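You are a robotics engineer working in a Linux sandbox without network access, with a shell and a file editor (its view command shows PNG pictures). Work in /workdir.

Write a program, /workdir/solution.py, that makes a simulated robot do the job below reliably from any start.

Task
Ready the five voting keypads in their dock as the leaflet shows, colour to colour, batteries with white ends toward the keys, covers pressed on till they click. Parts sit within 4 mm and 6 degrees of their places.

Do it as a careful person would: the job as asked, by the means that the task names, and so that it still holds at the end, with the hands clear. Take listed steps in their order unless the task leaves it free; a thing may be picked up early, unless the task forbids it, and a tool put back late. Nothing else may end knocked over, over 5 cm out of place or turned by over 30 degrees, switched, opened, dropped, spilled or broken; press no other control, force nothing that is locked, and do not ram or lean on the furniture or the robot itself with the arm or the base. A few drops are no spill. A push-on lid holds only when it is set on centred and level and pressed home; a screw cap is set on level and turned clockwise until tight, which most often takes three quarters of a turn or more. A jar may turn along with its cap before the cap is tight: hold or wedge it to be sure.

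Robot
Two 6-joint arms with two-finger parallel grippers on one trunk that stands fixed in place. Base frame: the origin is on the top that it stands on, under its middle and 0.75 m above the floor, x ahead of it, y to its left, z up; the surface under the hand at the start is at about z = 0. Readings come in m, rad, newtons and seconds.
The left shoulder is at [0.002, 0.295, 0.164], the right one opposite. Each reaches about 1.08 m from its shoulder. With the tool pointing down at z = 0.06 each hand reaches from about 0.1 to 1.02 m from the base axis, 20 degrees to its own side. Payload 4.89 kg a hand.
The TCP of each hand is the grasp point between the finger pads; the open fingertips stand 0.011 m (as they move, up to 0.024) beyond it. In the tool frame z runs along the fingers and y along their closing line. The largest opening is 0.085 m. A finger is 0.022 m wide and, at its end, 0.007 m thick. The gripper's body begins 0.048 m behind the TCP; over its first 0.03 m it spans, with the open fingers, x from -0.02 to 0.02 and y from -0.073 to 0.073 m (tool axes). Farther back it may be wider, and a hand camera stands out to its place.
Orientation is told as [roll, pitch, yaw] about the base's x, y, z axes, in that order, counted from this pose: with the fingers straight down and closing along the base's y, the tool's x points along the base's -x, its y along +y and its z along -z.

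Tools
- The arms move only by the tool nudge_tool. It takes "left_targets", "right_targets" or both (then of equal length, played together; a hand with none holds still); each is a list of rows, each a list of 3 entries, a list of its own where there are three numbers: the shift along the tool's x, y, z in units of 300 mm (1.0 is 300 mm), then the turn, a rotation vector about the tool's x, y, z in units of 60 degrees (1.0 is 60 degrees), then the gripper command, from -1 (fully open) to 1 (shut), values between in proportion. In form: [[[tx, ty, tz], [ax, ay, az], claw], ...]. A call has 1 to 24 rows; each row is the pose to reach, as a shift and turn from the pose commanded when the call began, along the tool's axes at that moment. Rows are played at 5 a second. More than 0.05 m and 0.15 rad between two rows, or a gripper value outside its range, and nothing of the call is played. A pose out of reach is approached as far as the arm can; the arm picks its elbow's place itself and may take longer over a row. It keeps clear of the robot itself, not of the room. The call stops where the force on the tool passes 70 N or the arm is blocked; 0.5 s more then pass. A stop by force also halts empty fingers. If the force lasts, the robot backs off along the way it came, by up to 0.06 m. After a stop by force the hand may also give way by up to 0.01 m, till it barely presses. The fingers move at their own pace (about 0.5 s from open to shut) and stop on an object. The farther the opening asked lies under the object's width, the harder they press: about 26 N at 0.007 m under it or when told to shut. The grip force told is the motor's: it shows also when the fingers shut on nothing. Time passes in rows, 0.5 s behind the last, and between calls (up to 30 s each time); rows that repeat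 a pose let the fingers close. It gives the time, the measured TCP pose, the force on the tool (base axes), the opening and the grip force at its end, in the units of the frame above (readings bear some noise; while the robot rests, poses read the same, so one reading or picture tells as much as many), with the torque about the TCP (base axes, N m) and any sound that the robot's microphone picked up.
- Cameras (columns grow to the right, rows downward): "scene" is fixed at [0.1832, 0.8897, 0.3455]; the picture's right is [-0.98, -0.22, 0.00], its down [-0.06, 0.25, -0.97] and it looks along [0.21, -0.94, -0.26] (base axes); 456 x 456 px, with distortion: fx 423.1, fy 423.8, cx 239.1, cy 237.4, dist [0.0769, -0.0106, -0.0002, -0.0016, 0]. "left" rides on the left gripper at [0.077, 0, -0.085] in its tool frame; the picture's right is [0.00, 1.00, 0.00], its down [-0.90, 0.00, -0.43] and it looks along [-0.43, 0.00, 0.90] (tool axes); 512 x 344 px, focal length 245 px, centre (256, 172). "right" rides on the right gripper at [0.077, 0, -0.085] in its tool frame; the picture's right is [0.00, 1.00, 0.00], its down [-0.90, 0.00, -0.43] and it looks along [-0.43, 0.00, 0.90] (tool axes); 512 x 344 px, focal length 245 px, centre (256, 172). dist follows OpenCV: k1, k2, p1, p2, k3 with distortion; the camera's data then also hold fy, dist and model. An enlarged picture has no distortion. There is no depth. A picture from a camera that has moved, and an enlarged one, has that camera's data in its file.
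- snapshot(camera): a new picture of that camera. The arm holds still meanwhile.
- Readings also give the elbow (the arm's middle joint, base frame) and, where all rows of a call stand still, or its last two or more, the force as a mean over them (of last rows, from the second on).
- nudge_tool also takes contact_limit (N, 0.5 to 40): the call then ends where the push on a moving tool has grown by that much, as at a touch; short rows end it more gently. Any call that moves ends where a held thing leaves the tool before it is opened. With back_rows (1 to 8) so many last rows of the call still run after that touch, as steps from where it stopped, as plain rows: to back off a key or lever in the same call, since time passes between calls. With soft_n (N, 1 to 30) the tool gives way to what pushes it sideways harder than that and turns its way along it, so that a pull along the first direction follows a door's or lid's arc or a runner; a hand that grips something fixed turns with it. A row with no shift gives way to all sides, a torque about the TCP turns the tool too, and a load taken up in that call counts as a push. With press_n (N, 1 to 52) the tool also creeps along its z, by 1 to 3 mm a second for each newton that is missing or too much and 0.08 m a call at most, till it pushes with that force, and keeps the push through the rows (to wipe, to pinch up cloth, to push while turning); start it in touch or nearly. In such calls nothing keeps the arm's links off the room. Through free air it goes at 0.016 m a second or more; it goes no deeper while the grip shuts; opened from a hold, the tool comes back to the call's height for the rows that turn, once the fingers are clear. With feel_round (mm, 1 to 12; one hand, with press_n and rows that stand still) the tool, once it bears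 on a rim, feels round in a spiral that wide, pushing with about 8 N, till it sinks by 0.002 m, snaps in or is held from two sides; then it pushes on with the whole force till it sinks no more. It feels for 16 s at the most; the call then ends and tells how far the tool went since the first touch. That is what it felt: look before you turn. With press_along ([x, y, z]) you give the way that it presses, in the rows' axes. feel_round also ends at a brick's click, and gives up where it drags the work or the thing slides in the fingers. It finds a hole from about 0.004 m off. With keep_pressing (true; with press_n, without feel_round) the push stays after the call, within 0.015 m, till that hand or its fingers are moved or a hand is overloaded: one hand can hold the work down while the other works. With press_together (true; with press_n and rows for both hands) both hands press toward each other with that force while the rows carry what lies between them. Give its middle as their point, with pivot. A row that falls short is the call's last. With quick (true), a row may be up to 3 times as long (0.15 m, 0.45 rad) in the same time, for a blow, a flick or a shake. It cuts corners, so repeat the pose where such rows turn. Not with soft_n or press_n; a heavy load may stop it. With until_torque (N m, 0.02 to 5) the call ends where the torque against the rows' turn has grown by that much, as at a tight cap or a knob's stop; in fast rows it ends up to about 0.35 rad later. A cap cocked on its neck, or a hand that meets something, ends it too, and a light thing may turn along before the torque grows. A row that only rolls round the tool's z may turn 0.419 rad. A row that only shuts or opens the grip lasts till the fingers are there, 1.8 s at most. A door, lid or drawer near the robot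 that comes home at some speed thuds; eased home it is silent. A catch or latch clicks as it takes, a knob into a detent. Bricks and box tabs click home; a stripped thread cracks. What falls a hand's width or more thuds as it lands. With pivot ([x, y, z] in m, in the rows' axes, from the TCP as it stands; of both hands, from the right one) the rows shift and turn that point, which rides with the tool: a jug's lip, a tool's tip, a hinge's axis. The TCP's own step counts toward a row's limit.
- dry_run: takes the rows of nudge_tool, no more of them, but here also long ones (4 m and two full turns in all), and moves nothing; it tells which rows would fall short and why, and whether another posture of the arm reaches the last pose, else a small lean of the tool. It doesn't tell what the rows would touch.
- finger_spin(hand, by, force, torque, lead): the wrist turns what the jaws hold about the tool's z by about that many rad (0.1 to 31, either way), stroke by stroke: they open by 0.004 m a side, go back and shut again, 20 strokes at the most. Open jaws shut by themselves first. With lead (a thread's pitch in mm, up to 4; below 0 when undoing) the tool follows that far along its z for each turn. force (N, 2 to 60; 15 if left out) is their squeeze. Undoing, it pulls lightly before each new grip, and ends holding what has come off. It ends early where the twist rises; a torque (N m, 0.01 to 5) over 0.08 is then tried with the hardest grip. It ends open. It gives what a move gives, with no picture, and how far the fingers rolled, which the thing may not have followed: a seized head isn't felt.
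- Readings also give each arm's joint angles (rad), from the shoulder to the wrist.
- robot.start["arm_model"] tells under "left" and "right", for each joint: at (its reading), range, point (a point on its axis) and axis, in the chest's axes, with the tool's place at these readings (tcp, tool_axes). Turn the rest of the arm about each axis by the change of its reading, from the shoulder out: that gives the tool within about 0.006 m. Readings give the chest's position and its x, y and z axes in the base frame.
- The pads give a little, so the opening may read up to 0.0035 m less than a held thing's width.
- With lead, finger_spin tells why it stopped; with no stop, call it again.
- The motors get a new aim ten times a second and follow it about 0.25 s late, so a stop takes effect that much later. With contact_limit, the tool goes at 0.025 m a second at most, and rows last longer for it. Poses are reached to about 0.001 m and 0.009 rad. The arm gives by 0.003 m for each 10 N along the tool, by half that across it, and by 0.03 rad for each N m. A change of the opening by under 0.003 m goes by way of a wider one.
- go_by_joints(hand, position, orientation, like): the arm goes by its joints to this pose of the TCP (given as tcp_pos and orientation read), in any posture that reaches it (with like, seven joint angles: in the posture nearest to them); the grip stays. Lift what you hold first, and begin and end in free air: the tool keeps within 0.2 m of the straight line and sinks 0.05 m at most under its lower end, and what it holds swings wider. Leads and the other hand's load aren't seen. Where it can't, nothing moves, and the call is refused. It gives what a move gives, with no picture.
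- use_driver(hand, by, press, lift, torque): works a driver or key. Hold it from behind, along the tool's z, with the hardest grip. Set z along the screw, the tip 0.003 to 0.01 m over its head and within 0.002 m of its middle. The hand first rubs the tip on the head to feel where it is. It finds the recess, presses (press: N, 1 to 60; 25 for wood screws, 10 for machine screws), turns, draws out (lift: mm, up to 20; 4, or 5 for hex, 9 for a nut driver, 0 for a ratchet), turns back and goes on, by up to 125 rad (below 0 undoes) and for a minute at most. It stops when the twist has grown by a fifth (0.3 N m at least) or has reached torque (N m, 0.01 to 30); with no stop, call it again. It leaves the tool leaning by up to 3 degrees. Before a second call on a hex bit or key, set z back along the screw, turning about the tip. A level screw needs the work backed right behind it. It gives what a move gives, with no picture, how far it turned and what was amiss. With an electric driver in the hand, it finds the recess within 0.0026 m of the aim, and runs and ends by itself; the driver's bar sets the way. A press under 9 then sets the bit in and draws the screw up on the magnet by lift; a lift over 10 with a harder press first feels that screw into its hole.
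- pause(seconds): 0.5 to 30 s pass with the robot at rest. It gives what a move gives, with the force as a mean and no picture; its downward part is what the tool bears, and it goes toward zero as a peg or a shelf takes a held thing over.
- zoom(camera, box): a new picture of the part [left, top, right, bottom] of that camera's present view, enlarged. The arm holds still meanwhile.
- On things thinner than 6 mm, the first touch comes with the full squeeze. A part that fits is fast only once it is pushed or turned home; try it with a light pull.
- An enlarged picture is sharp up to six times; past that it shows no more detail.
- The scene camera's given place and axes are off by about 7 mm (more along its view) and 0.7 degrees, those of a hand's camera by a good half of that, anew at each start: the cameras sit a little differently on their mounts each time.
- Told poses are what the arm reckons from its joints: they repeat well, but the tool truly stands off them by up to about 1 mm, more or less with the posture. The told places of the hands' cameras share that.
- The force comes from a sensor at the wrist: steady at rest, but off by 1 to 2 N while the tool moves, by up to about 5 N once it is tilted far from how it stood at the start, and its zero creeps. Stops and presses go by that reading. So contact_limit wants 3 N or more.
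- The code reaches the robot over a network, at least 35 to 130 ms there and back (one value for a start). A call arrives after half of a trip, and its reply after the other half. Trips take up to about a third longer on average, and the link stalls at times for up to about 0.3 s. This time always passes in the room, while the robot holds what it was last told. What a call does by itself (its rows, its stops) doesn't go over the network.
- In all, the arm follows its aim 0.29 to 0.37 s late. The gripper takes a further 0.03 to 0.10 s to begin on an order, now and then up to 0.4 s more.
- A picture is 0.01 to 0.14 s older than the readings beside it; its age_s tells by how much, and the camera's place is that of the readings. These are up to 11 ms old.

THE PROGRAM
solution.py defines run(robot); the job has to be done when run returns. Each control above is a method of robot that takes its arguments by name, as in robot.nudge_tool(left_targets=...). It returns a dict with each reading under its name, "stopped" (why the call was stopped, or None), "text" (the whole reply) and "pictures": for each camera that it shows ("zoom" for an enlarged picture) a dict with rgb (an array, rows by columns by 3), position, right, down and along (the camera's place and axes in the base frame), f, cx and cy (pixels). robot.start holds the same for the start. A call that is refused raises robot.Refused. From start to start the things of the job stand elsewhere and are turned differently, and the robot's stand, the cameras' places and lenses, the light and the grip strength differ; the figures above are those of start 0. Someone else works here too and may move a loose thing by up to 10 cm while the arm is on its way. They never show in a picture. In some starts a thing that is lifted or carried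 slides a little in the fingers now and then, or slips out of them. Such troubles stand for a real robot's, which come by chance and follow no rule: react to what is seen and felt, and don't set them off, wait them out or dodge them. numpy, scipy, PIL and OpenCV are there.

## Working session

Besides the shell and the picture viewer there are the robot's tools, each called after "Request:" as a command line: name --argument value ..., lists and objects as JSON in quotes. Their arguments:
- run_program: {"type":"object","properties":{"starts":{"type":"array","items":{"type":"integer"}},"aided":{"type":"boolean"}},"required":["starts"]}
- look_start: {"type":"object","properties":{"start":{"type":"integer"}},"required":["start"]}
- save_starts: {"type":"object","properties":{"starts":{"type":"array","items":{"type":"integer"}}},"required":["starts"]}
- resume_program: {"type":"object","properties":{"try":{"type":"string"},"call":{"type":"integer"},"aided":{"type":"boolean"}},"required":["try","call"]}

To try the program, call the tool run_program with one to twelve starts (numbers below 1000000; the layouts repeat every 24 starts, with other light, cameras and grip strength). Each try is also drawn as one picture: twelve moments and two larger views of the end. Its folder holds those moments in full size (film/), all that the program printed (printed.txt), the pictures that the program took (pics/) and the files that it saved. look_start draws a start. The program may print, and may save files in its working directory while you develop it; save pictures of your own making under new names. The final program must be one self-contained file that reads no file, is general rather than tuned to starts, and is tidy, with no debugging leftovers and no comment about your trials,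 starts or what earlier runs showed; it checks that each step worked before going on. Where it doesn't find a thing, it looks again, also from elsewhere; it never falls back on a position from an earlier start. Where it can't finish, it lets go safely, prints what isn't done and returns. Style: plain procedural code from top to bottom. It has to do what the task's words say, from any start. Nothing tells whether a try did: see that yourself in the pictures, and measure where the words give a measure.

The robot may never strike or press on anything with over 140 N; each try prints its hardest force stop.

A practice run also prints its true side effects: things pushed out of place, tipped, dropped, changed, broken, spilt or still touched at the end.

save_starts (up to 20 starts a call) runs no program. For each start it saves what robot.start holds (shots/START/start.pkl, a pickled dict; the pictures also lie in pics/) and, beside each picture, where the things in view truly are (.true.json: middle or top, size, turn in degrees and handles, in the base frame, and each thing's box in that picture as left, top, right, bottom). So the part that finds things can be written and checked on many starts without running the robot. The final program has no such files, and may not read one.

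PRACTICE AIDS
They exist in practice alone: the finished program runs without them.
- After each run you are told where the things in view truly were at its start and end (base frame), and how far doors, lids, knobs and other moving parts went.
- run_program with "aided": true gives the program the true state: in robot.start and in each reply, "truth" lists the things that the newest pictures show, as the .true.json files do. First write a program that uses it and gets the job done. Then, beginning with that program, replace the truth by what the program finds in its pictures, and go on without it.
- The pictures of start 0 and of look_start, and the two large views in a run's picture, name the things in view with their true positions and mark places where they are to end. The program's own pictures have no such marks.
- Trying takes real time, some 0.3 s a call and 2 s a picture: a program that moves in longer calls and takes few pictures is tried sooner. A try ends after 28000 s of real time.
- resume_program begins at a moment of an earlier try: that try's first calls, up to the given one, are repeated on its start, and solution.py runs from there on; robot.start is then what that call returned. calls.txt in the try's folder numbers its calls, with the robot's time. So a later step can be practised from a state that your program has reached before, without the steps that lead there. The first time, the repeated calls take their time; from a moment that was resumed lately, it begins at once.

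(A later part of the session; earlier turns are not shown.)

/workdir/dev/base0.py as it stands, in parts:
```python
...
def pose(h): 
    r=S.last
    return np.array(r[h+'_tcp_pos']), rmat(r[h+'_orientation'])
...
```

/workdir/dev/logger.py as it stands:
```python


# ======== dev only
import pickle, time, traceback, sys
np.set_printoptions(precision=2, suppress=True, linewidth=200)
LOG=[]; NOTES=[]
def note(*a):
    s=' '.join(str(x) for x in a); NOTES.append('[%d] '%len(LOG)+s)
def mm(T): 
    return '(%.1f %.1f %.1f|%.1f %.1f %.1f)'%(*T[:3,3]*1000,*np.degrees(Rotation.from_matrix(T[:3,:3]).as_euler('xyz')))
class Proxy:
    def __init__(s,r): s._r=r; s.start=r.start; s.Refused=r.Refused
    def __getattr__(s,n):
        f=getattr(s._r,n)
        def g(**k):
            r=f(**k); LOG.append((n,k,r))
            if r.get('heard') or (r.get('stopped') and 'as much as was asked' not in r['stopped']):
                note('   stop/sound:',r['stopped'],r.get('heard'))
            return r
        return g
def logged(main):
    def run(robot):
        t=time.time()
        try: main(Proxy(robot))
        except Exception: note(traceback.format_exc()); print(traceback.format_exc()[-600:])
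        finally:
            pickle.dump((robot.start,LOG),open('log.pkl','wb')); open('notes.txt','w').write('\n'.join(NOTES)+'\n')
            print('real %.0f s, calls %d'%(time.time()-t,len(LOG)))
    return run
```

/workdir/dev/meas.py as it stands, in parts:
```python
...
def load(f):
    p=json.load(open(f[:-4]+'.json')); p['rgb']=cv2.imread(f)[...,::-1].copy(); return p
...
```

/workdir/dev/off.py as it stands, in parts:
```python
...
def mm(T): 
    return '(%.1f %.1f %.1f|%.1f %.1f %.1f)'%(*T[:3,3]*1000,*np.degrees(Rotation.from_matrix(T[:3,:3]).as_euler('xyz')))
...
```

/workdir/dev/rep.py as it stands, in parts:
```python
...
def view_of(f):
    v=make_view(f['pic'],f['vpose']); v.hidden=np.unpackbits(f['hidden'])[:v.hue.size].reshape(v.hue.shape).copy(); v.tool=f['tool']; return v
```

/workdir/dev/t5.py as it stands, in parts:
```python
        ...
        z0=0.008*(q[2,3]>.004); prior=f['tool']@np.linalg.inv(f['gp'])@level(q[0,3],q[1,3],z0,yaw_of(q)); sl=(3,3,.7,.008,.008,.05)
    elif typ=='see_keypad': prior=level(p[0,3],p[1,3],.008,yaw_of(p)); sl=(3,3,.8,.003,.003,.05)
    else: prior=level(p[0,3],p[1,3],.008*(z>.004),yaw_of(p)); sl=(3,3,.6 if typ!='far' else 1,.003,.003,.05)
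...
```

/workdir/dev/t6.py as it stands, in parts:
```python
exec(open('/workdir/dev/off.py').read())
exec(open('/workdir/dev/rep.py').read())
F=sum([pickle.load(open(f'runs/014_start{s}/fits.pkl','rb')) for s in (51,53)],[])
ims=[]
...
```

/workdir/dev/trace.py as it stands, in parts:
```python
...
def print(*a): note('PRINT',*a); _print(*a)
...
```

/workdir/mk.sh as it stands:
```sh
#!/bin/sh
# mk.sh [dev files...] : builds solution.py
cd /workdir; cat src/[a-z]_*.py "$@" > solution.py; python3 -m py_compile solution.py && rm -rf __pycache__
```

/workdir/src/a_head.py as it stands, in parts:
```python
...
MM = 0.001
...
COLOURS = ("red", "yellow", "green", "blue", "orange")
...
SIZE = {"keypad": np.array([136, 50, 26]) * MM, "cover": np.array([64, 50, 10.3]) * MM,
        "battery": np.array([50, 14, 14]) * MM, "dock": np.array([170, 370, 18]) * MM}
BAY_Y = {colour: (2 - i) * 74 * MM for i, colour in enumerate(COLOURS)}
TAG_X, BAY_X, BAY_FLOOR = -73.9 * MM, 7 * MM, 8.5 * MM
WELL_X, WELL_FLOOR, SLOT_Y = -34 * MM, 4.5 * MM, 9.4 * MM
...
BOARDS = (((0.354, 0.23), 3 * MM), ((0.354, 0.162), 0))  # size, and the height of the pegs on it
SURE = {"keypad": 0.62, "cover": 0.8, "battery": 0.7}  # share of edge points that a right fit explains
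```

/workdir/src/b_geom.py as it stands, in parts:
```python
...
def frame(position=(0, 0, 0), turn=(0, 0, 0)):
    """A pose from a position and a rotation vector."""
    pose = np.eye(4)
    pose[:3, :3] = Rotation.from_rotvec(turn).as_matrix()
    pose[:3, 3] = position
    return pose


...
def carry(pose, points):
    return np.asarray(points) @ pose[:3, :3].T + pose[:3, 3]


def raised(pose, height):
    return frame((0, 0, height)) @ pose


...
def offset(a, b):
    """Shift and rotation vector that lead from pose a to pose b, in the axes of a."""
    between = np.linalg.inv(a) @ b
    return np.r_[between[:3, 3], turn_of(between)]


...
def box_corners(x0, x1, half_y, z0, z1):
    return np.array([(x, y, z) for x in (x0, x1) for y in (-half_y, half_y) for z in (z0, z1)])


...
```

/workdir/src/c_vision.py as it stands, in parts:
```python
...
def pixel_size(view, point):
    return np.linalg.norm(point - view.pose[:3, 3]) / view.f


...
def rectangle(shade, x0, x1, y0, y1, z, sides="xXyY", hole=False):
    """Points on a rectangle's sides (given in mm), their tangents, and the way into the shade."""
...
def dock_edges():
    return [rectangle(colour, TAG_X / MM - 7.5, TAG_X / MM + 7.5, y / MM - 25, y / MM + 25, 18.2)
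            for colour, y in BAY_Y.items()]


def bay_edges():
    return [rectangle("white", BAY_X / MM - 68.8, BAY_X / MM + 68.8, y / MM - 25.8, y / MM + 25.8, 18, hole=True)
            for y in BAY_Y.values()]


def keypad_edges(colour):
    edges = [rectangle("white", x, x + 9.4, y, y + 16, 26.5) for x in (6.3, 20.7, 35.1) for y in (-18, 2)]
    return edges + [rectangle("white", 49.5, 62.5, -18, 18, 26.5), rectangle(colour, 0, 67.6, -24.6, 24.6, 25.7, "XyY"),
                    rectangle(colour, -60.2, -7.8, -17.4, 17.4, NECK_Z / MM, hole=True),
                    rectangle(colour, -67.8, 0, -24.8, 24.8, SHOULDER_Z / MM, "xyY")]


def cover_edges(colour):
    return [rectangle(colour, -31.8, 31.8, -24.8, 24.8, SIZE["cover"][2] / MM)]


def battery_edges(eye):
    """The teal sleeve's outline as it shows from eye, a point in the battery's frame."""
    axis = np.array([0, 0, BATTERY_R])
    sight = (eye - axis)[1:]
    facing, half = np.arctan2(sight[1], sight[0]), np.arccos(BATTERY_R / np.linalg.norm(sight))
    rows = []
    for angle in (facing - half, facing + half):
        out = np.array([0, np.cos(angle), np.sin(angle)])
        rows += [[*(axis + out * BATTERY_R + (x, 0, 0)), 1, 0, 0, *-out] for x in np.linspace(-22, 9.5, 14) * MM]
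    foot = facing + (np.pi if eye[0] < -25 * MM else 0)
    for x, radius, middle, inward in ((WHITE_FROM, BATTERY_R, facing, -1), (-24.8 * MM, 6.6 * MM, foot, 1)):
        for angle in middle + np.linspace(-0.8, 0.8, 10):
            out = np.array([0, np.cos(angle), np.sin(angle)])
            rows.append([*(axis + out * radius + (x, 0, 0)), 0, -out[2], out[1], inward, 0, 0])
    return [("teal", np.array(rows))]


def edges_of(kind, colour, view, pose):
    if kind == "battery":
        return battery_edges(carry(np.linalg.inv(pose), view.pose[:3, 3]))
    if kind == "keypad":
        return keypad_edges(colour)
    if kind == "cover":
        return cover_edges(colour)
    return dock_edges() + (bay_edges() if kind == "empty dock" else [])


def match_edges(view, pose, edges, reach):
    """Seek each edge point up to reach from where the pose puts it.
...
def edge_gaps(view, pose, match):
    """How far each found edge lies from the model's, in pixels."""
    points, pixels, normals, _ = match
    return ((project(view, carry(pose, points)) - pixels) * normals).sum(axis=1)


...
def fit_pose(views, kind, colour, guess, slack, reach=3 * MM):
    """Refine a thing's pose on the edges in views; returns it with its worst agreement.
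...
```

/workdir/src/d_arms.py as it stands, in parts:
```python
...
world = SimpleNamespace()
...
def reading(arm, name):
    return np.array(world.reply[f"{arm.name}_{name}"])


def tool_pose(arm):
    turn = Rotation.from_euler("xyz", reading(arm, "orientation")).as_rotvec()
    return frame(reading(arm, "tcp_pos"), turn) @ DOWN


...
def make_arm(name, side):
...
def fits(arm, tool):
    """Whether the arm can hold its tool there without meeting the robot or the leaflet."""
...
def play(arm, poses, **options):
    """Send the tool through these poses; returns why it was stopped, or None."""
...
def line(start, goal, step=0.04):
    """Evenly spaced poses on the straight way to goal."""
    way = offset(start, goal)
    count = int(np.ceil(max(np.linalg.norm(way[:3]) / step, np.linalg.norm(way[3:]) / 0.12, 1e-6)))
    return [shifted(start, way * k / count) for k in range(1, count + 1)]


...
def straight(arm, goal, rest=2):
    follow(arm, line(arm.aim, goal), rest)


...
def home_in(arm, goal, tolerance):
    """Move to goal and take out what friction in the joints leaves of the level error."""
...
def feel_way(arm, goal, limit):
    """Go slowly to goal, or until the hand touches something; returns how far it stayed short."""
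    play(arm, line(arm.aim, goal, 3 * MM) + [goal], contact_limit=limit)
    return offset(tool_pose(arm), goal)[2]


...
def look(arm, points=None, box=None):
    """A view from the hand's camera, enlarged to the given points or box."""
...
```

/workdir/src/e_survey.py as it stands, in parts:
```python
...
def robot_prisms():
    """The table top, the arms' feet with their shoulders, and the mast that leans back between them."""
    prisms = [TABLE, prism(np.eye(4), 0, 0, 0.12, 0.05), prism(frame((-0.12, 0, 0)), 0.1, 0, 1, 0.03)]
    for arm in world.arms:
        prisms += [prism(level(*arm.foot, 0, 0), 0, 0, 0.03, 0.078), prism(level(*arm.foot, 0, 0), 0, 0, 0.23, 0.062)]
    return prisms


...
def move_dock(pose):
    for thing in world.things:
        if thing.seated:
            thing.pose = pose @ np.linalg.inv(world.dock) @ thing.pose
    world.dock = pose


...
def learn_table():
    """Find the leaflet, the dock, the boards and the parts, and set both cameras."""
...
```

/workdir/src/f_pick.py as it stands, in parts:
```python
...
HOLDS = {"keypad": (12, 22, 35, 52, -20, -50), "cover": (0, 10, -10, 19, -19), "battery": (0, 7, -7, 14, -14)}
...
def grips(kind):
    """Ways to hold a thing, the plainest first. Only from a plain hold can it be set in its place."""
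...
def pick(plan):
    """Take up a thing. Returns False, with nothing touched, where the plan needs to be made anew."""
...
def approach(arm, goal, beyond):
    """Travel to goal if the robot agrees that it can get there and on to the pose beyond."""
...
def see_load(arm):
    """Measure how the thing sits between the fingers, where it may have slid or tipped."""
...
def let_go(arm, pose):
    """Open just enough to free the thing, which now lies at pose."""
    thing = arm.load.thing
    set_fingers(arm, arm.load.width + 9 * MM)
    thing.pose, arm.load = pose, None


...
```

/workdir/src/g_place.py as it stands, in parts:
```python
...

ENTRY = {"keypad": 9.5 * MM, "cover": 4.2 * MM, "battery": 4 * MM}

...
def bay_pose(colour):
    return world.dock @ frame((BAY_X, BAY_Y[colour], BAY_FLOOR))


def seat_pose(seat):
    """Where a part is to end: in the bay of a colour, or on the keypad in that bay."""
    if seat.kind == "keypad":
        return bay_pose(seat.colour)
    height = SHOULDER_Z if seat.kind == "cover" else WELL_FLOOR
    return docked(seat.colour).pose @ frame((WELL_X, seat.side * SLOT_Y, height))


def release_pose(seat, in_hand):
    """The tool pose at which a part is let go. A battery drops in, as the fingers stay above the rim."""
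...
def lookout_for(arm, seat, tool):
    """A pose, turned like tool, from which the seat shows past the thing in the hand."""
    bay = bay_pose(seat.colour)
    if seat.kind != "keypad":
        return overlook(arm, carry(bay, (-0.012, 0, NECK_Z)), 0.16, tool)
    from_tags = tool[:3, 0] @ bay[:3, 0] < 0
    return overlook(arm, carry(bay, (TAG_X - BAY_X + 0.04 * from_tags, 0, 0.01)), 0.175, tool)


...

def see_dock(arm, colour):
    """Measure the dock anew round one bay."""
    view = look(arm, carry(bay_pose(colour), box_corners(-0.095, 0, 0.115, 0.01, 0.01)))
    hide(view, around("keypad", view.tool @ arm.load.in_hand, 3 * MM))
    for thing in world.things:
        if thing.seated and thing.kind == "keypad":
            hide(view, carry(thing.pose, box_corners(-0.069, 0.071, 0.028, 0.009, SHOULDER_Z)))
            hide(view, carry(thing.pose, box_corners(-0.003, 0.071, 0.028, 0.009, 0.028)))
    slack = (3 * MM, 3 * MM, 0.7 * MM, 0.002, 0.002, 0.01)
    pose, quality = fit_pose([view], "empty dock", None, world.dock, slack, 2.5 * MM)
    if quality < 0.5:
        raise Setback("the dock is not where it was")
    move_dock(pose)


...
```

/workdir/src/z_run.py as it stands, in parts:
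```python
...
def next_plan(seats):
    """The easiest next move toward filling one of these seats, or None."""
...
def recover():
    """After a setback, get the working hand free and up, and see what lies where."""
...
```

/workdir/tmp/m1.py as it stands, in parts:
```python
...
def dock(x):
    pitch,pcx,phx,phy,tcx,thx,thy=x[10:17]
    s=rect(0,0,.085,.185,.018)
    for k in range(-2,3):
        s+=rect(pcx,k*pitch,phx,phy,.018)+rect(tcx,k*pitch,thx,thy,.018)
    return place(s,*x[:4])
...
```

View /workdir/tmp/a.png

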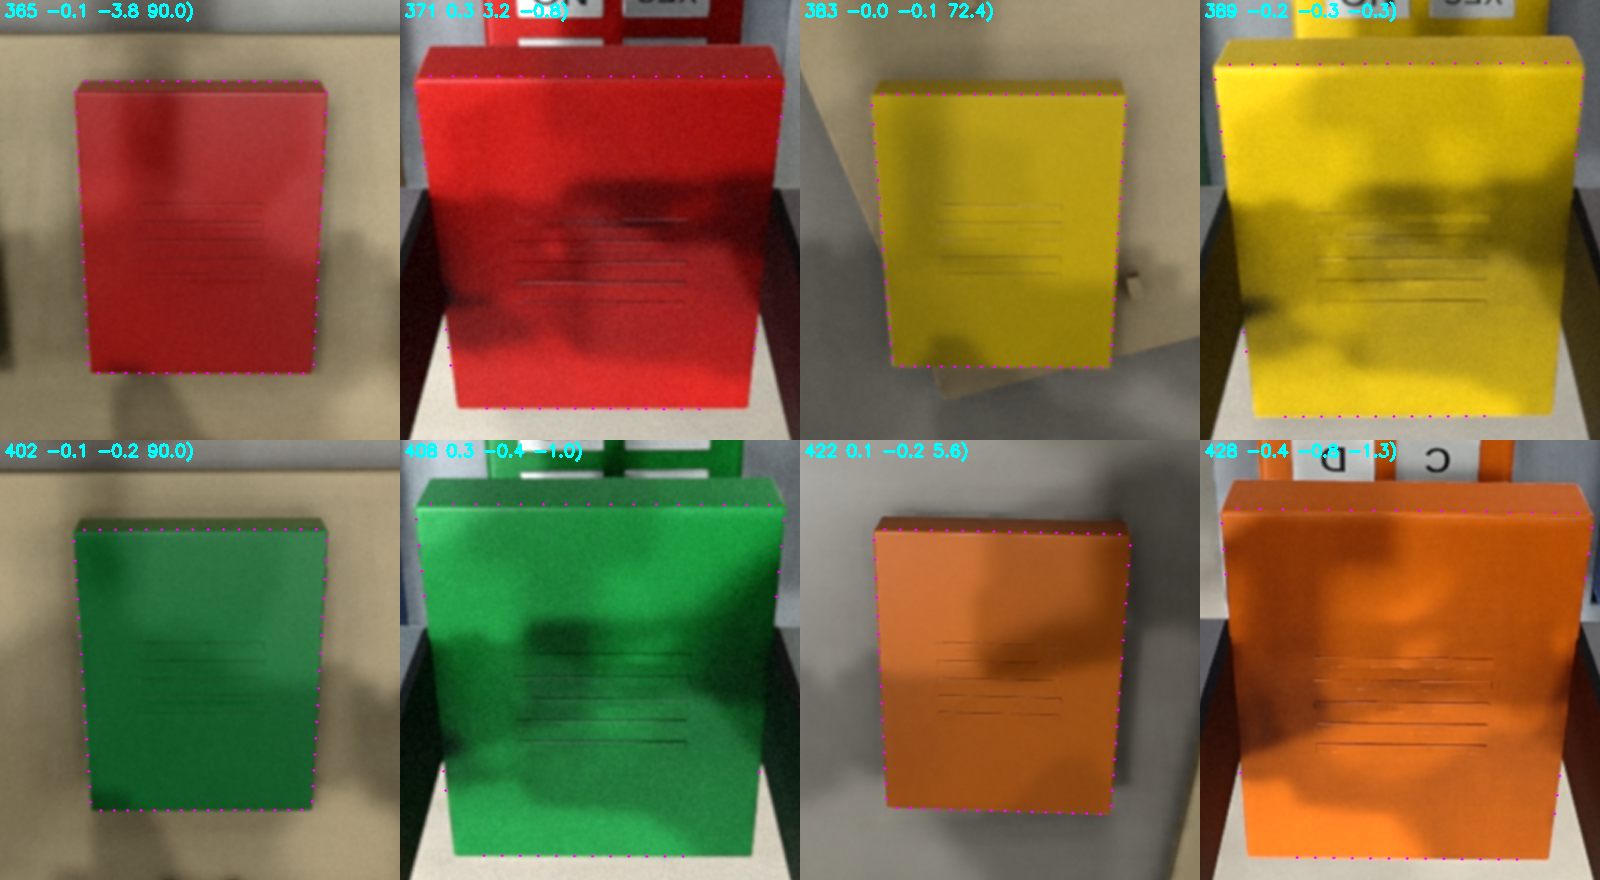

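```bash
cd /workdir && python3 - <<'E'
import re
p='src/c_vision.py'; s=open(p).read()
a=s.index('def keypad_edges'); b=s.index('def battery_edges')
s=s[:a]+'''def keypad_edges(colour):
    keys = [rectangle("white", x, x + 10.15, y, y + 16.1, 27) for x in (5.75, 20.27, 34.8) for y in (-18.05, 1.95)]
    return keys + [rectangle("white", 49.2, 62.5, -18.15, 18.15, 26.55),
                   rectangle(colour, 0, 67.7, -24.7, 24.7, 25, "XyY"),
                   rectangle(colour, -60, -8.25, -17.05, 17.05, 19.1, hole=True),
                   rectangle(colour, -67.9, 0, -24.9, 24.9, 14.35, "xyY")]


def cover_edges(colour, eye):
    """The top face, and the foot of each side that shows from eye, a point in the cover's frame."""
    facing = [side for side, out in zip("xXyY", np.outer(eye[:2] / SIZE["cover"][:2], (-1, 1)).flat) if out > 0.5]
    return [rectangle(colour, -31.8, 31.8, -24.8, 24.8, z, sides) for z, sides in ((10.3, "xXyY"), (0.2, facing)) if sides]


'''+s[b:]
s=s.replace('''    if kind == "battery":
        return battery_edges(carry(np.linalg.inv(pose), view.pose[:3, 3]))
    if kind == "keypad":
        return keypad_edges(colour)
    if kind == "cover":
        return cover_edges(colour)
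''','''    eye = carry(np.linalg.inv(pose), view.pose[:3, 3])
    if kind == "battery":
        return battery_edges(eye)
    if kind == "keypad":
        return keypad_edges(colour)
    if kind == "cover":
        return cover_edges(colour, eye)
''')
open(p,'w').write(s)
E
cat > dev/t7.py <<'E'
exec(open('/workdir/dev/off.py').read())
exec(open('/workdir/dev/rep.py').read())
import collections
F=sum([pickle.load(open(f'runs/014_start{s}/fits.pkl','rb')) for s in (51,52,53)],[])
res=collections.defaultdict(list)
for f in F:
    if f['caller']=='see_dock' and f['q']>.8:
        v=view_of(f)
        for nm,r in (('tag',lambda c,y,s:rectangle(c,TAG_X/MM-7.5,TAG_X/MM+7.5,y-25,y+25,18.2,s)),('bay',lambda c,y,s:rectangle('white',BAY_X/MM-68.8,BAY_X/MM+68.8,y-25.8,y+25.8,18,s,True))):
            for s in 'xXyY':
                m=match_edges(v,f['pose'],[r(c,y/MM,s) for c,y in BAY_Y.items()],MM)
                if len(m[0])>3: res[nm+s].append(np.median(edge_gaps(v,f['pose'],m))*pixel_size(v,f['pose'][:3,3])/MM)
for k,a in res.items(): print(k,len(a),'%.2f ± %.2f'%(np.mean(a),np.std(a)))
# keypad against the tags in the same picture
for f in F:
    if f['caller']=='see_keypad' and f['q']>.5:
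        v=view_of(f); kp,q=fit_pose([v],'keypad',f['colour'],f['pose'],(2*MM,2*MM,.7*MM,.003,.003,.02),2*MM)
        g=kp@np.linalg.inv(frame((BAY_X,BAY_Y[f['colour']],.008)))
        d,qd=fit_pose([v],'dock',None,g,(2*MM,2*MM,.3*MM,.001,.001,.02),2*MM)
        print(f['run'][-2:],f['colour'],'q %.2f %.2f'%(q,qd),offset(d@frame((BAY_X,BAY_Y[f['colour']],.008)),kp)[[0,1,2,5]]*1000,'z %.1f'%(kp[2,3]*1000))
for f in F:
    if f['kind']=='cover' and np.linalg.norm(f['pose'][:3,3]-f['vpose'][:3,3])<.25:
        v=view_of(f); p,q=fit_pose([v],'cover',f['colour'],f['guess'],(3*MM,3*MM,1.2*MM,.01,.05,.05),2.5*MM)
        if 'gp' in f: p=f['gp']@np.linalg.inv(f['tool'])@p
        print(f['caller'],f['colour'],mm(p),'%.2f'%q)
E
timeout 300 python3 dev/t7.py
```

```text
tagx 15 -0.17 ± 0.10
tagX 15 -0.21 ± 0.16
tagy 14 -0.06 ± 0.17
tagY 15 -0.04 ± 0.11
bayx 11 -0.45 ± 0.17
bayX 9 0.03 ± 0.06
bayy 10 -0.08 ± 0.09
bayY 8 -0.07 ± 0.11
51 red q 1.00 0.00 [ 0.  0.  0. -0.] z 8.4
51 yellow q 0.99 0.00 [ 0.  0. -0.  0.] z 8.7
51 green q 0.98 0.00 [-0. -0.  0.  0.] z 8.7
51 blue q 0.99 1.00 [0.091 0.016 0.006 0.838] z 8.7
51 orange q 0.94 1.00 [ 0.618  0.069  0.093 -0.951] z 9.0
51 red q 0.98 0.00 [ 0.  0. -0.  0.] z 8.6
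51 yellow q 0.99 0.00 [ 0. -0. -0.  0.] z 8.6
51 green q 0.99 1.00 [ 0.197 -0.039  0.088  5.834] z 8.8
51 blue q 0.99 0.00 [-0.  0.  0.  0.] z 8.2
51 orange q 0.95 0.00 [ 0.  0.  0. -0.] z 8.5
51 red q 0.90 0.00 [ 0. -0. -0. -0.] z 8.3
51 yellow q 0.98 0.00 [-0. -0.  0.  0.] z 8.1
51 green q 1.00 0.00 [-0.  0.  0. -0.] z 8.4
51 orange q 0.99 0.00 [ 0. -0. -0.  0.] z 8.9
52 red q 1.00 0.00 [ 0.  0.  0. -0.] z 7.7
52 yellow q 1.00 0.00 [ 0. -0. -0.  0.] z 7.7
53 red q 0.99 0.00 [ 0.  0. -0. -0.] z 7.9
53 yellow q 0.99 0.00 [-0.  0.  0.  0.] z 7.9
53 green q 0.98 0.00 [-0.  0.  0. -0.] z 7.8
53 blue q 1.00 0.00 [ 0. -0.  0.  0.] z 7.9
53 orange q 0.98 0.00 [ 0. -0. -0.  0.] z 7.9
53 red q 0.99 0.00 [ 0.  0.  0. -0.] z 8.0
53 yellow q 1.00 0.00 [ 0.  0.  0. -0.] z 7.9
53 green q 0.98 1.00 [ 0.471 -0.221 -0.051  2.621] z 7.8
53 blue q 0.99 0.00 [ 0. -0.  0.  0.] z 8.0
53 orange q 0.99 0.00 [-0.  0.  0. -0.] z 7.9
53 yellow q 1.00 0.00 [-0. -0.  0.  0.] z 8.1
53 orange q 0.99 0.00 [ 0.  0. -0. -0.] z 8.0
53 red q 0.98 0.24 [ 0.57  -0.099 -0.046 -2.347] z 7.9
53 green q 0.99 0.00 [-0.  0.  0.  0.] z 7.4
53 blue q 1.00 0.31 [ 0.381  0.221 -0.425  1.767] z 7.3
fit_lying red (335.8 -335.0 9.4|-0.1 -4.0 90.0) 0.76
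see_load red (335.8 -333.6 8.0|0.1 -0.7 89.7) 0.89
fit_lying yellow (556.3 -187.9 8.3|-0.0 -0.2 72.4) 1.00
see_load yellow (556.3 -188.0 8.5|0.3 -0.2 72.5) 0.83
fit_lying green (407.8 -333.8 7.9|-0.0 -0.4 90.0) 1.00
see_load green (407.9 -333.7 8.1|0.2 -0.4 90.1) 0.95
fit_lying orange (461.8 -420.2 1.5|0.1 -0.2 5.6) 1.00
see_load orange (462.4 -419.6 0.2|0.5 -1.7 5.8) 0.91
fit_lying blue (326.4 -158.1 9.4|-0.1 -0.2 179.2) 1.00
fit_lying blue (326.1 -158.0 9.3|-0.2 -0.2 179.2) 1.00
fit_lying yellow (315.2 -454.5 0.3|0.0 -0.4 81.7) 1.00
see_load yellow (314.2 -454.3 0.2|-0.2 -0.3 81.3) 0.89
fit_lying orange (524.9 -343.4 8.6|-0.0 -0.2 114.1) 1.00
see_load orange (525.7 -343.2 8.7|-0.4 -0.4 114.1) 0.76
fit_lying red (402.6 -325.9 8.5|0.0 0.2 166.1) 1.00
see_load red (402.9 -325.0 8.1|-0.0 0.2 166.1) 0.95
fit_lying green (152.8 -211.5 -0.1|-0.0 -0.5 99.3) 1.00
see_load green (151.9 -212.0 0.0|0.1 -0.3 99.4) 0.86
fit_lying blue (188.3 -347.7 0.1|0.2 0.0 69.1) 1.00
see_load blue (187.7 -347.2 -0.4|-0.0 0.4 68.6) 0.95
```

```bash
cd /workdir && python3 - <<'E'
p='src/a_head.py'; s=open(p).read()
s=s.replace("TAG_X, BAY_X, BAY_FLOOR = -73.9 * MM, 7 * MM, 8.5 * MM","TAG_X, BAY_X, BAY_FLOOR = -73.9 * MM, 6.8 * MM, 8 * MM")
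s=s.replace('SURE = {"keypad": 0.62, "cover": 0.8, "battery": 0.7}','SURE = {"keypad": 0.75, "cover": 0.72, "battery": 0.72}')
open(p,'w').write(s)
p='src/c_vision.py'; s=open(p).read()
s=s.replace("TAG_X / MM - 7.5, TAG_X / MM + 7.5,","TAG_X / MM - 7.35, TAG_X / MM + 7.35,")
s=s.replace("BAY_X / MM - 68.8, BAY_X / MM + 68.8, y / MM - 25.8, y / MM + 25.8,","BAY_X / MM - 69, BAY_X / MM + 69, y / MM - 25.9, y / MM + 25.9,")
open(p,'w').write(s)
p='src/g_place.py'; s=open(p).read()
s=s.replace("(TAG_X - BAY_X + 0.04 * from_tags, 0, 0.01)), 0.175, tool)","(TAG_X - BAY_X + 0.055 * from_tags, 0, 0.01)), 0.162, tool)")
s=s.replace('ENTRY = {"keypad": 9.5 * MM','ENTRY = {"keypad": 10 * MM')
open(p,'w').write(s)
E
cat > dev/e8.py <<'E'
def wiggle(arm,force,radius):
    share=np.linspace(0,1,21)[1:]
    r=radius*np.minimum(share*1.6,1); a=share*2*np.pi*2.5
    c=arm.aim
    play(arm,[frame((x,y,0))@c for x,y in zip(r*np.cos(a),r*np.sin(a))]+[c,c],press_n=force)
def run(robot):
    world.robot, world.reply = robot, robot.start
    world.arms = [make_arm("left", 1), make_arm("right", -1)]
    world.fixtures, world.boards, world.things, world.balked, world.dock = robot_prisms(), [], [], [], None
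    world.grips = {kind: grips(kind) for kind in HOLDS}
    world.seats = [SimpleNamespace(kind='keypad', colour=colour, side=0, thing=None) for colour in COLOURS]
    learn_table()
    n=0
    while n<5:
        plan=next_plan([s for s in world.seats if s.thing is None])
        if plan is None or not plan.direct: break
        try:
            if not pick(plan): continue
        except Setback as e:
            print(e); recover(); continue
        arm,seat=plan.arm,plan.seat; thing=arm.load.thing
        goal=release_pose(seat,arm.load.in_hand)
        approach(arm,lookout_for(arm,seat,goal),goal)
        def measure():
            see_load(arm); see_dock(arm,seat.colour); return release_pose(seat,arm.load.in_hand)
        goal=measure(); look0=arm.aim.copy()
        straight(arm,raised(goal,.03),0)
        def err(): return offset(bay_pose(seat.colour),tool_pose(arm)@arm.load.in_hand)*1000
        def at(d): return frame(world.dock[:3,:3]@np.r_[d,0]*MM)@goal
        if n<2:
            for way in np.array([(1,0),(-1,0),(0,1),(0,-1)]):
                for k in (.6,1.,1.4,1.9):
                    g=at(way*k); home_in(arm,raised(g,12.5*MM),.3*MM); e0=err()
                    play(arm,line(arm.aim,raised(g,6.5*MM),2*MM)+[raised(g,6.5*MM)],contact_limit=3)
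                    hit=bool(world.reply['stopped']); note('PROBE',way,k,e0,'->',err(),'HIT' if hit else 'free',reading(arm,'contact_force'))
                    straight(arm,raised(g,12.5*MM),0)
                    if hit: break
            straight(arm,look0,3); goal=measure(); straight(arm,raised(goal,.03),0); d=(0,0)
        else: d=[(1.8,0),(0,-1.7),(-1.6,1.6)][n-2]
        g=at(d); home_in(arm,raised(g,12.5*MM),.3*MM)
        feel_way(arm,raised(g,-2*MM),4); note('TOUCH',d,err())
        for k in range(2):
            if err()[2]>3:
                wiggle(arm,4,(1.5+k)*MM); note('WIGGLED',err(),reading(arm,'contact_force'),world.reply['stopped'])
        was=arm.load.in_hand; see_load(arm); note('NOW',err()); arm.load.in_hand=was
        let_go(arm,seat_pose(seat)); thing.seated,seat.thing=True,thing
        straight(arm,look0,3)
        v=look(arm,carry(bay_pose(seat.colour),box_corners(-.095,.02,.06,.01,.01)))
        kp,q=fit_pose([v],'keypad',seat.colour,thing.pose,(2*MM,2*MM,.7*MM,.003,.003,.02),3*MM)
        dk,qd=fit_pose([v],'dock',None,world.dock,(2*MM,2*MM,.5*MM,.001,.001,.01),3*MM)
        note('AFTER dock',offset(world.dock,dk)*1000,'keypad in bay',offset(dk@frame((BAY_X,BAY_Y[seat.colour],BAY_FLOOR)),kp)*1000,q,qd); move_dock(dk)
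        n+=1
run=logged(run)
E
./mk.sh dev/logger.py dev/trace.py dev/e8.py
```

```text
(no output)
```

Request:
run_program --starts '[51,53,56]'

```text
start 51: the program ran to its end; ended at 112 s after 56 calls; force stops 0; side effects: none; picture: runs/015_start51/film.png
truly, at the start (base frame, m): keypad dock middle [0.34, 0.07, 0.009], turned -90.0 degrees; voting keypad middle [0.525, 0.097, 0.013], turned -126.0 degrees; voting keypad middle [0.145, 0.244, 0.013], turned 84.0 degrees; voting keypad middle [0.534, 0.301, 0.022], turned -82.0 degrees; voting keypad middle [0.319, 0.368, 0.021], turned -88.0 degrees; voting keypad middle [0.391, 0.371, 0.021], turned -88.0 degrees; battery middle [0.578, -0.117, 0.007], turned -155.0 degrees; battery middle [0.189, 0.09, 0.007], turned -77.0 degrees; battery cover middle [0.336, -0.334, 0.013], turned -90.0 degrees; battery middle [0.655, -0.177, 0.007], turned -170.0 degrees; battery middle [0.443, -0.181, 0.015], turned -157.0 degrees; battery cover middle [0.557, -0.188, 0.013], turned -108.0 degrees; battery middle [0.583, -0.039, 0.007], turned -161.0 degrees; battery middle [0.475, -0.28, 0.015], turned 101.0 degrees; battery cover middle [0.408, -0.334, 0.013], turned -90.0 degrees; battery middle [0.359, -0.21, 0.015], turned -1.0 degrees
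truly, at the end (base frame, m): keypad dock middle [0.34, 0.07, 0.009], turned -90.0 degrees; voting keypad middle [0.47, 0.145, 0.013], turned -85.0 degrees; voting keypad middle [0.145, 0.244, 0.013], turned 84.0 degrees; voting keypad middle [0.534, 0.301, 0.022], turned -82.0 degrees; voting keypad middle [0.319, 0.368, 0.021], turned -88.0 degrees; voting keypad middle [0.391, 0.371, 0.021], turned -88.0 degrees; battery middle [0.189, 0.09, 0.007], turned -77.0 degrees; battery cover middle [0.336, -0.334, 0.013], turned -90.0 degrees; battery middle [0.443, -0.181, 0.015], turned -157.0 degrees; battery middle [0.583, -0.039, 0.007], turned -161.0 degrees; battery cover middle [0.408, -0.334, 0.013], turned -90.0 degrees; battery middle [0.359, -0.21, 0.015], turned -1.0 degrees; battery middle [0.164, -0.292, 0.007], turned -132.0 degrees; battery cover middle [0.326, -0.158, 0.013], turned -1.0 degrees; keypad board middle [0.391, 0.371, 0.004], turned -88.0 degrees; keypad leaflet middle [0.735, 0.085, 0.133], turned -92.0 degrees
Traceback (most recent call last):
  File "solution.py", line 1463, in run
    try: main(Proxy(robot))
         ~~~~^^^^^^^^^^^^^^
  File "solution.py", line 1517, in run
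    approach(arm,lookout_for(arm,seat,goal),goal)
    ~~~~~~~~^^^^^^^^^^^^^^^^^^^^^^^^^^^^^^^^^^^^^
  File "solution.py", line 1150, in approach
    follow(arm, way, rest=3)
    ~~~~~~^^^^^^^^^^^^^^^^^^
  File "solution.py", line 706, in follow
    raise Setback(f"the {arm.name} arm was held up")
<run_path>.Setback: the left arm was held up

real 93 s, calls 56

start 53: the program ran to its end; ended at 365 s after 235 calls; force stops 0; side effects: none; picture: runs/015_start53/film.png
truly, at the start (base frame, m): keypad dock middle [0.34, 0.07, 0.009], turned -90.0 degrees; voting keypad middle [0.454, 0.369, 0.021], turned -84.0 degrees; voting keypad middle [0.254, 0.409, 0.021], turned -103.0 degrees; voting keypad middle [0.635, 0.358, 0.018], turned -24.0 degrees; voting keypad middle [0.337, 0.358, 0.021], turned -88.0 degrees; voting keypad middle [0.173, 0.194, 0.013], turned -78.0 degrees; battery middle [0.532, -0.132, 0.007], turned -175.0 degrees; battery middle [0.652, -0.284, 0.007], turned -169.0 degrees; battery cover middle [0.403, -0.326, 0.013], turned -14.0 degrees; battery middle [0.319, -0.299, 0.015], turned 24.0 degrees; battery middle [0.524, 0.123, 0.007], turned -158.0 degrees; battery cover middle [0.315, -0.454, 0.005], turned -98.0 degrees; battery middle [0.492, -0.072, 0.007], turned 80.0 degrees; battery middle [0.39, -0.444, 0.007], turned 59.0 degrees; battery cover middle [0.153, -0.211, 0.005], turned -81.0 degrees; battery middle [0.216, 0.003, 0.007], turned -68.0 degrees
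truly, at the end (base frame, m): keypad dock middle [0.34, 0.071, 0.009], turned -90.0 degrees; voting keypad middle [0.346, 0.219, 0.021], turned 0.0 degrees; voting keypad middle [0.346, 0.146, 0.021], turned 0.0 degrees; voting keypad middle [0.347, 0.071, 0.021], turned 0.0 degrees; voting keypad middle [0.348, -0.003, 0.021], turned 0.0 degrees; voting keypad middle [0.347, -0.078, 0.021], turned 0.0 degrees; battery middle [0.532, -0.132, 0.007], turned -175.0 degrees; battery middle [0.652, -0.284, 0.007], turned -169.0 degrees; battery cover middle [0.403, -0.326, 0.013], turned -14.0 degrees; battery middle [0.319, -0.299, 0.015], turned 24.0 degrees; battery middle [0.524, 0.123, 0.007], turned -158.0 degrees; battery cover middle [0.315, -0.454, 0.005], turned -98.0 degrees; battery middle [0.492, -0.072, 0.007], turned 80.0 degrees; battery middle [0.39, -0.444, 0.007], turned 59.0 degrees; battery cover middle [0.153, -0.211, 0.005], turned -81.0 degrees; battery middle [0.216, 0.003, 0.007], turned -68.0 degrees
real 314 s, calls 235

start 56: the program ran to its end; ended at 362 s after 237 calls; force stops 0; side effects: none; picture: runs/015_start56/film.png
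truly, at the start (base frame, m): keypad dock middle [0.343, 0.024, 0.009], turned -90.0 degrees; voting keypad middle [0.48, 0.315, 0.021], turned -90.0 degrees; voting keypad middle [0.296, 0.375, 0.021], turned -156.0 degrees; voting keypad middle [0.592, 0.319, 0.02], turned -42.0 degrees; voting keypad middle [0.159, 0.204, 0.013], turned 108.0 degrees; voting keypad middle [0.408, 0.315, 0.021], turned -90.0 degrees; battery middle [0.165, -0.033, 0.007], turned -37.0 degrees; battery middle [0.1, -0.293, 0.007], turned 143.0 degrees; battery cover middle [0.185, -0.238, 0.005], turned 136.0 degrees; battery middle [0.493, 0.093, 0.007], turned 126.0 degrees; battery middle [0.552, -0.043, 0.007], turned -89.0 degrees; battery cover middle [0.484, -0.446, 0.011], turned -116.0 degrees; battery middle [0.518, -0.355, 0.015], turned -122.0 degrees; battery middle [0.558, -0.121, 0.007], turned -121.0 degrees; battery cover middle [0.327, -0.433, 0.012], turned 177.0 degrees; battery middle [0.601, -0.492, 0.007], turned 5.0 degrees
truly, at the end (base frame, m): keypad dock middle [0.344, 0.023, 0.009], turned -89.0 degrees; voting keypad middle [0.35, 0.172, 0.021], turned 1.0 degrees; voting keypad middle [0.349, 0.097, 0.021], turned 1.0 degrees; voting keypad middle [0.351, 0.023, 0.021], turned 1.0 degrees; voting keypad middle [0.095, 0.141, 0.013], turned 112.0 degrees; voting keypad middle [0.353, -0.124, 0.021], turned 1.0 degrees; battery cover middle [0.185, -0.238, 0.005], turned 136.0 degrees; battery middle [0.493, 0.093, 0.007], turned 126.0 degrees; battery middle [0.552, -0.043, 0.007], turned -89.0 degrees; battery middle [0.558, -0.121, 0.007], turned -121.0 degrees; battery cover middle [0.609, -0.258, 0.01], turned 25.0 degrees; keypad board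 middle [0.408, 0.315, 0.004], turned -90.0 degrees
the blue keypad was not gripped
line 1463, in run
    try: main(Proxy(robot))
         ~~~~^^^^^^^^^^^^^^
  File "solution.py", line 1514, in run
    print(e); recover(); continue
              ~~~~~~~^^
  File "solution.py", line 1395, in recover
    look_round(arm, spot)
    ~~~~~~~~~~^^^^^^^^^^^
  File "solution.py", line 1028, in look_round
    travel(arm, tool)
    ~~~~~~^^^^^^^^^^^
  File "solution.py", line 717, in travel
    follow(arm, poses, rest)
    ~~~~~~^^^^^^^^^^^^^^^^^^
  File "solution.py", line 706, in follow
    raise Setback(f"the {arm.name} arm was held up")
<run_path>.Setback: the right arm was held up

real 313 s, calls 237
```

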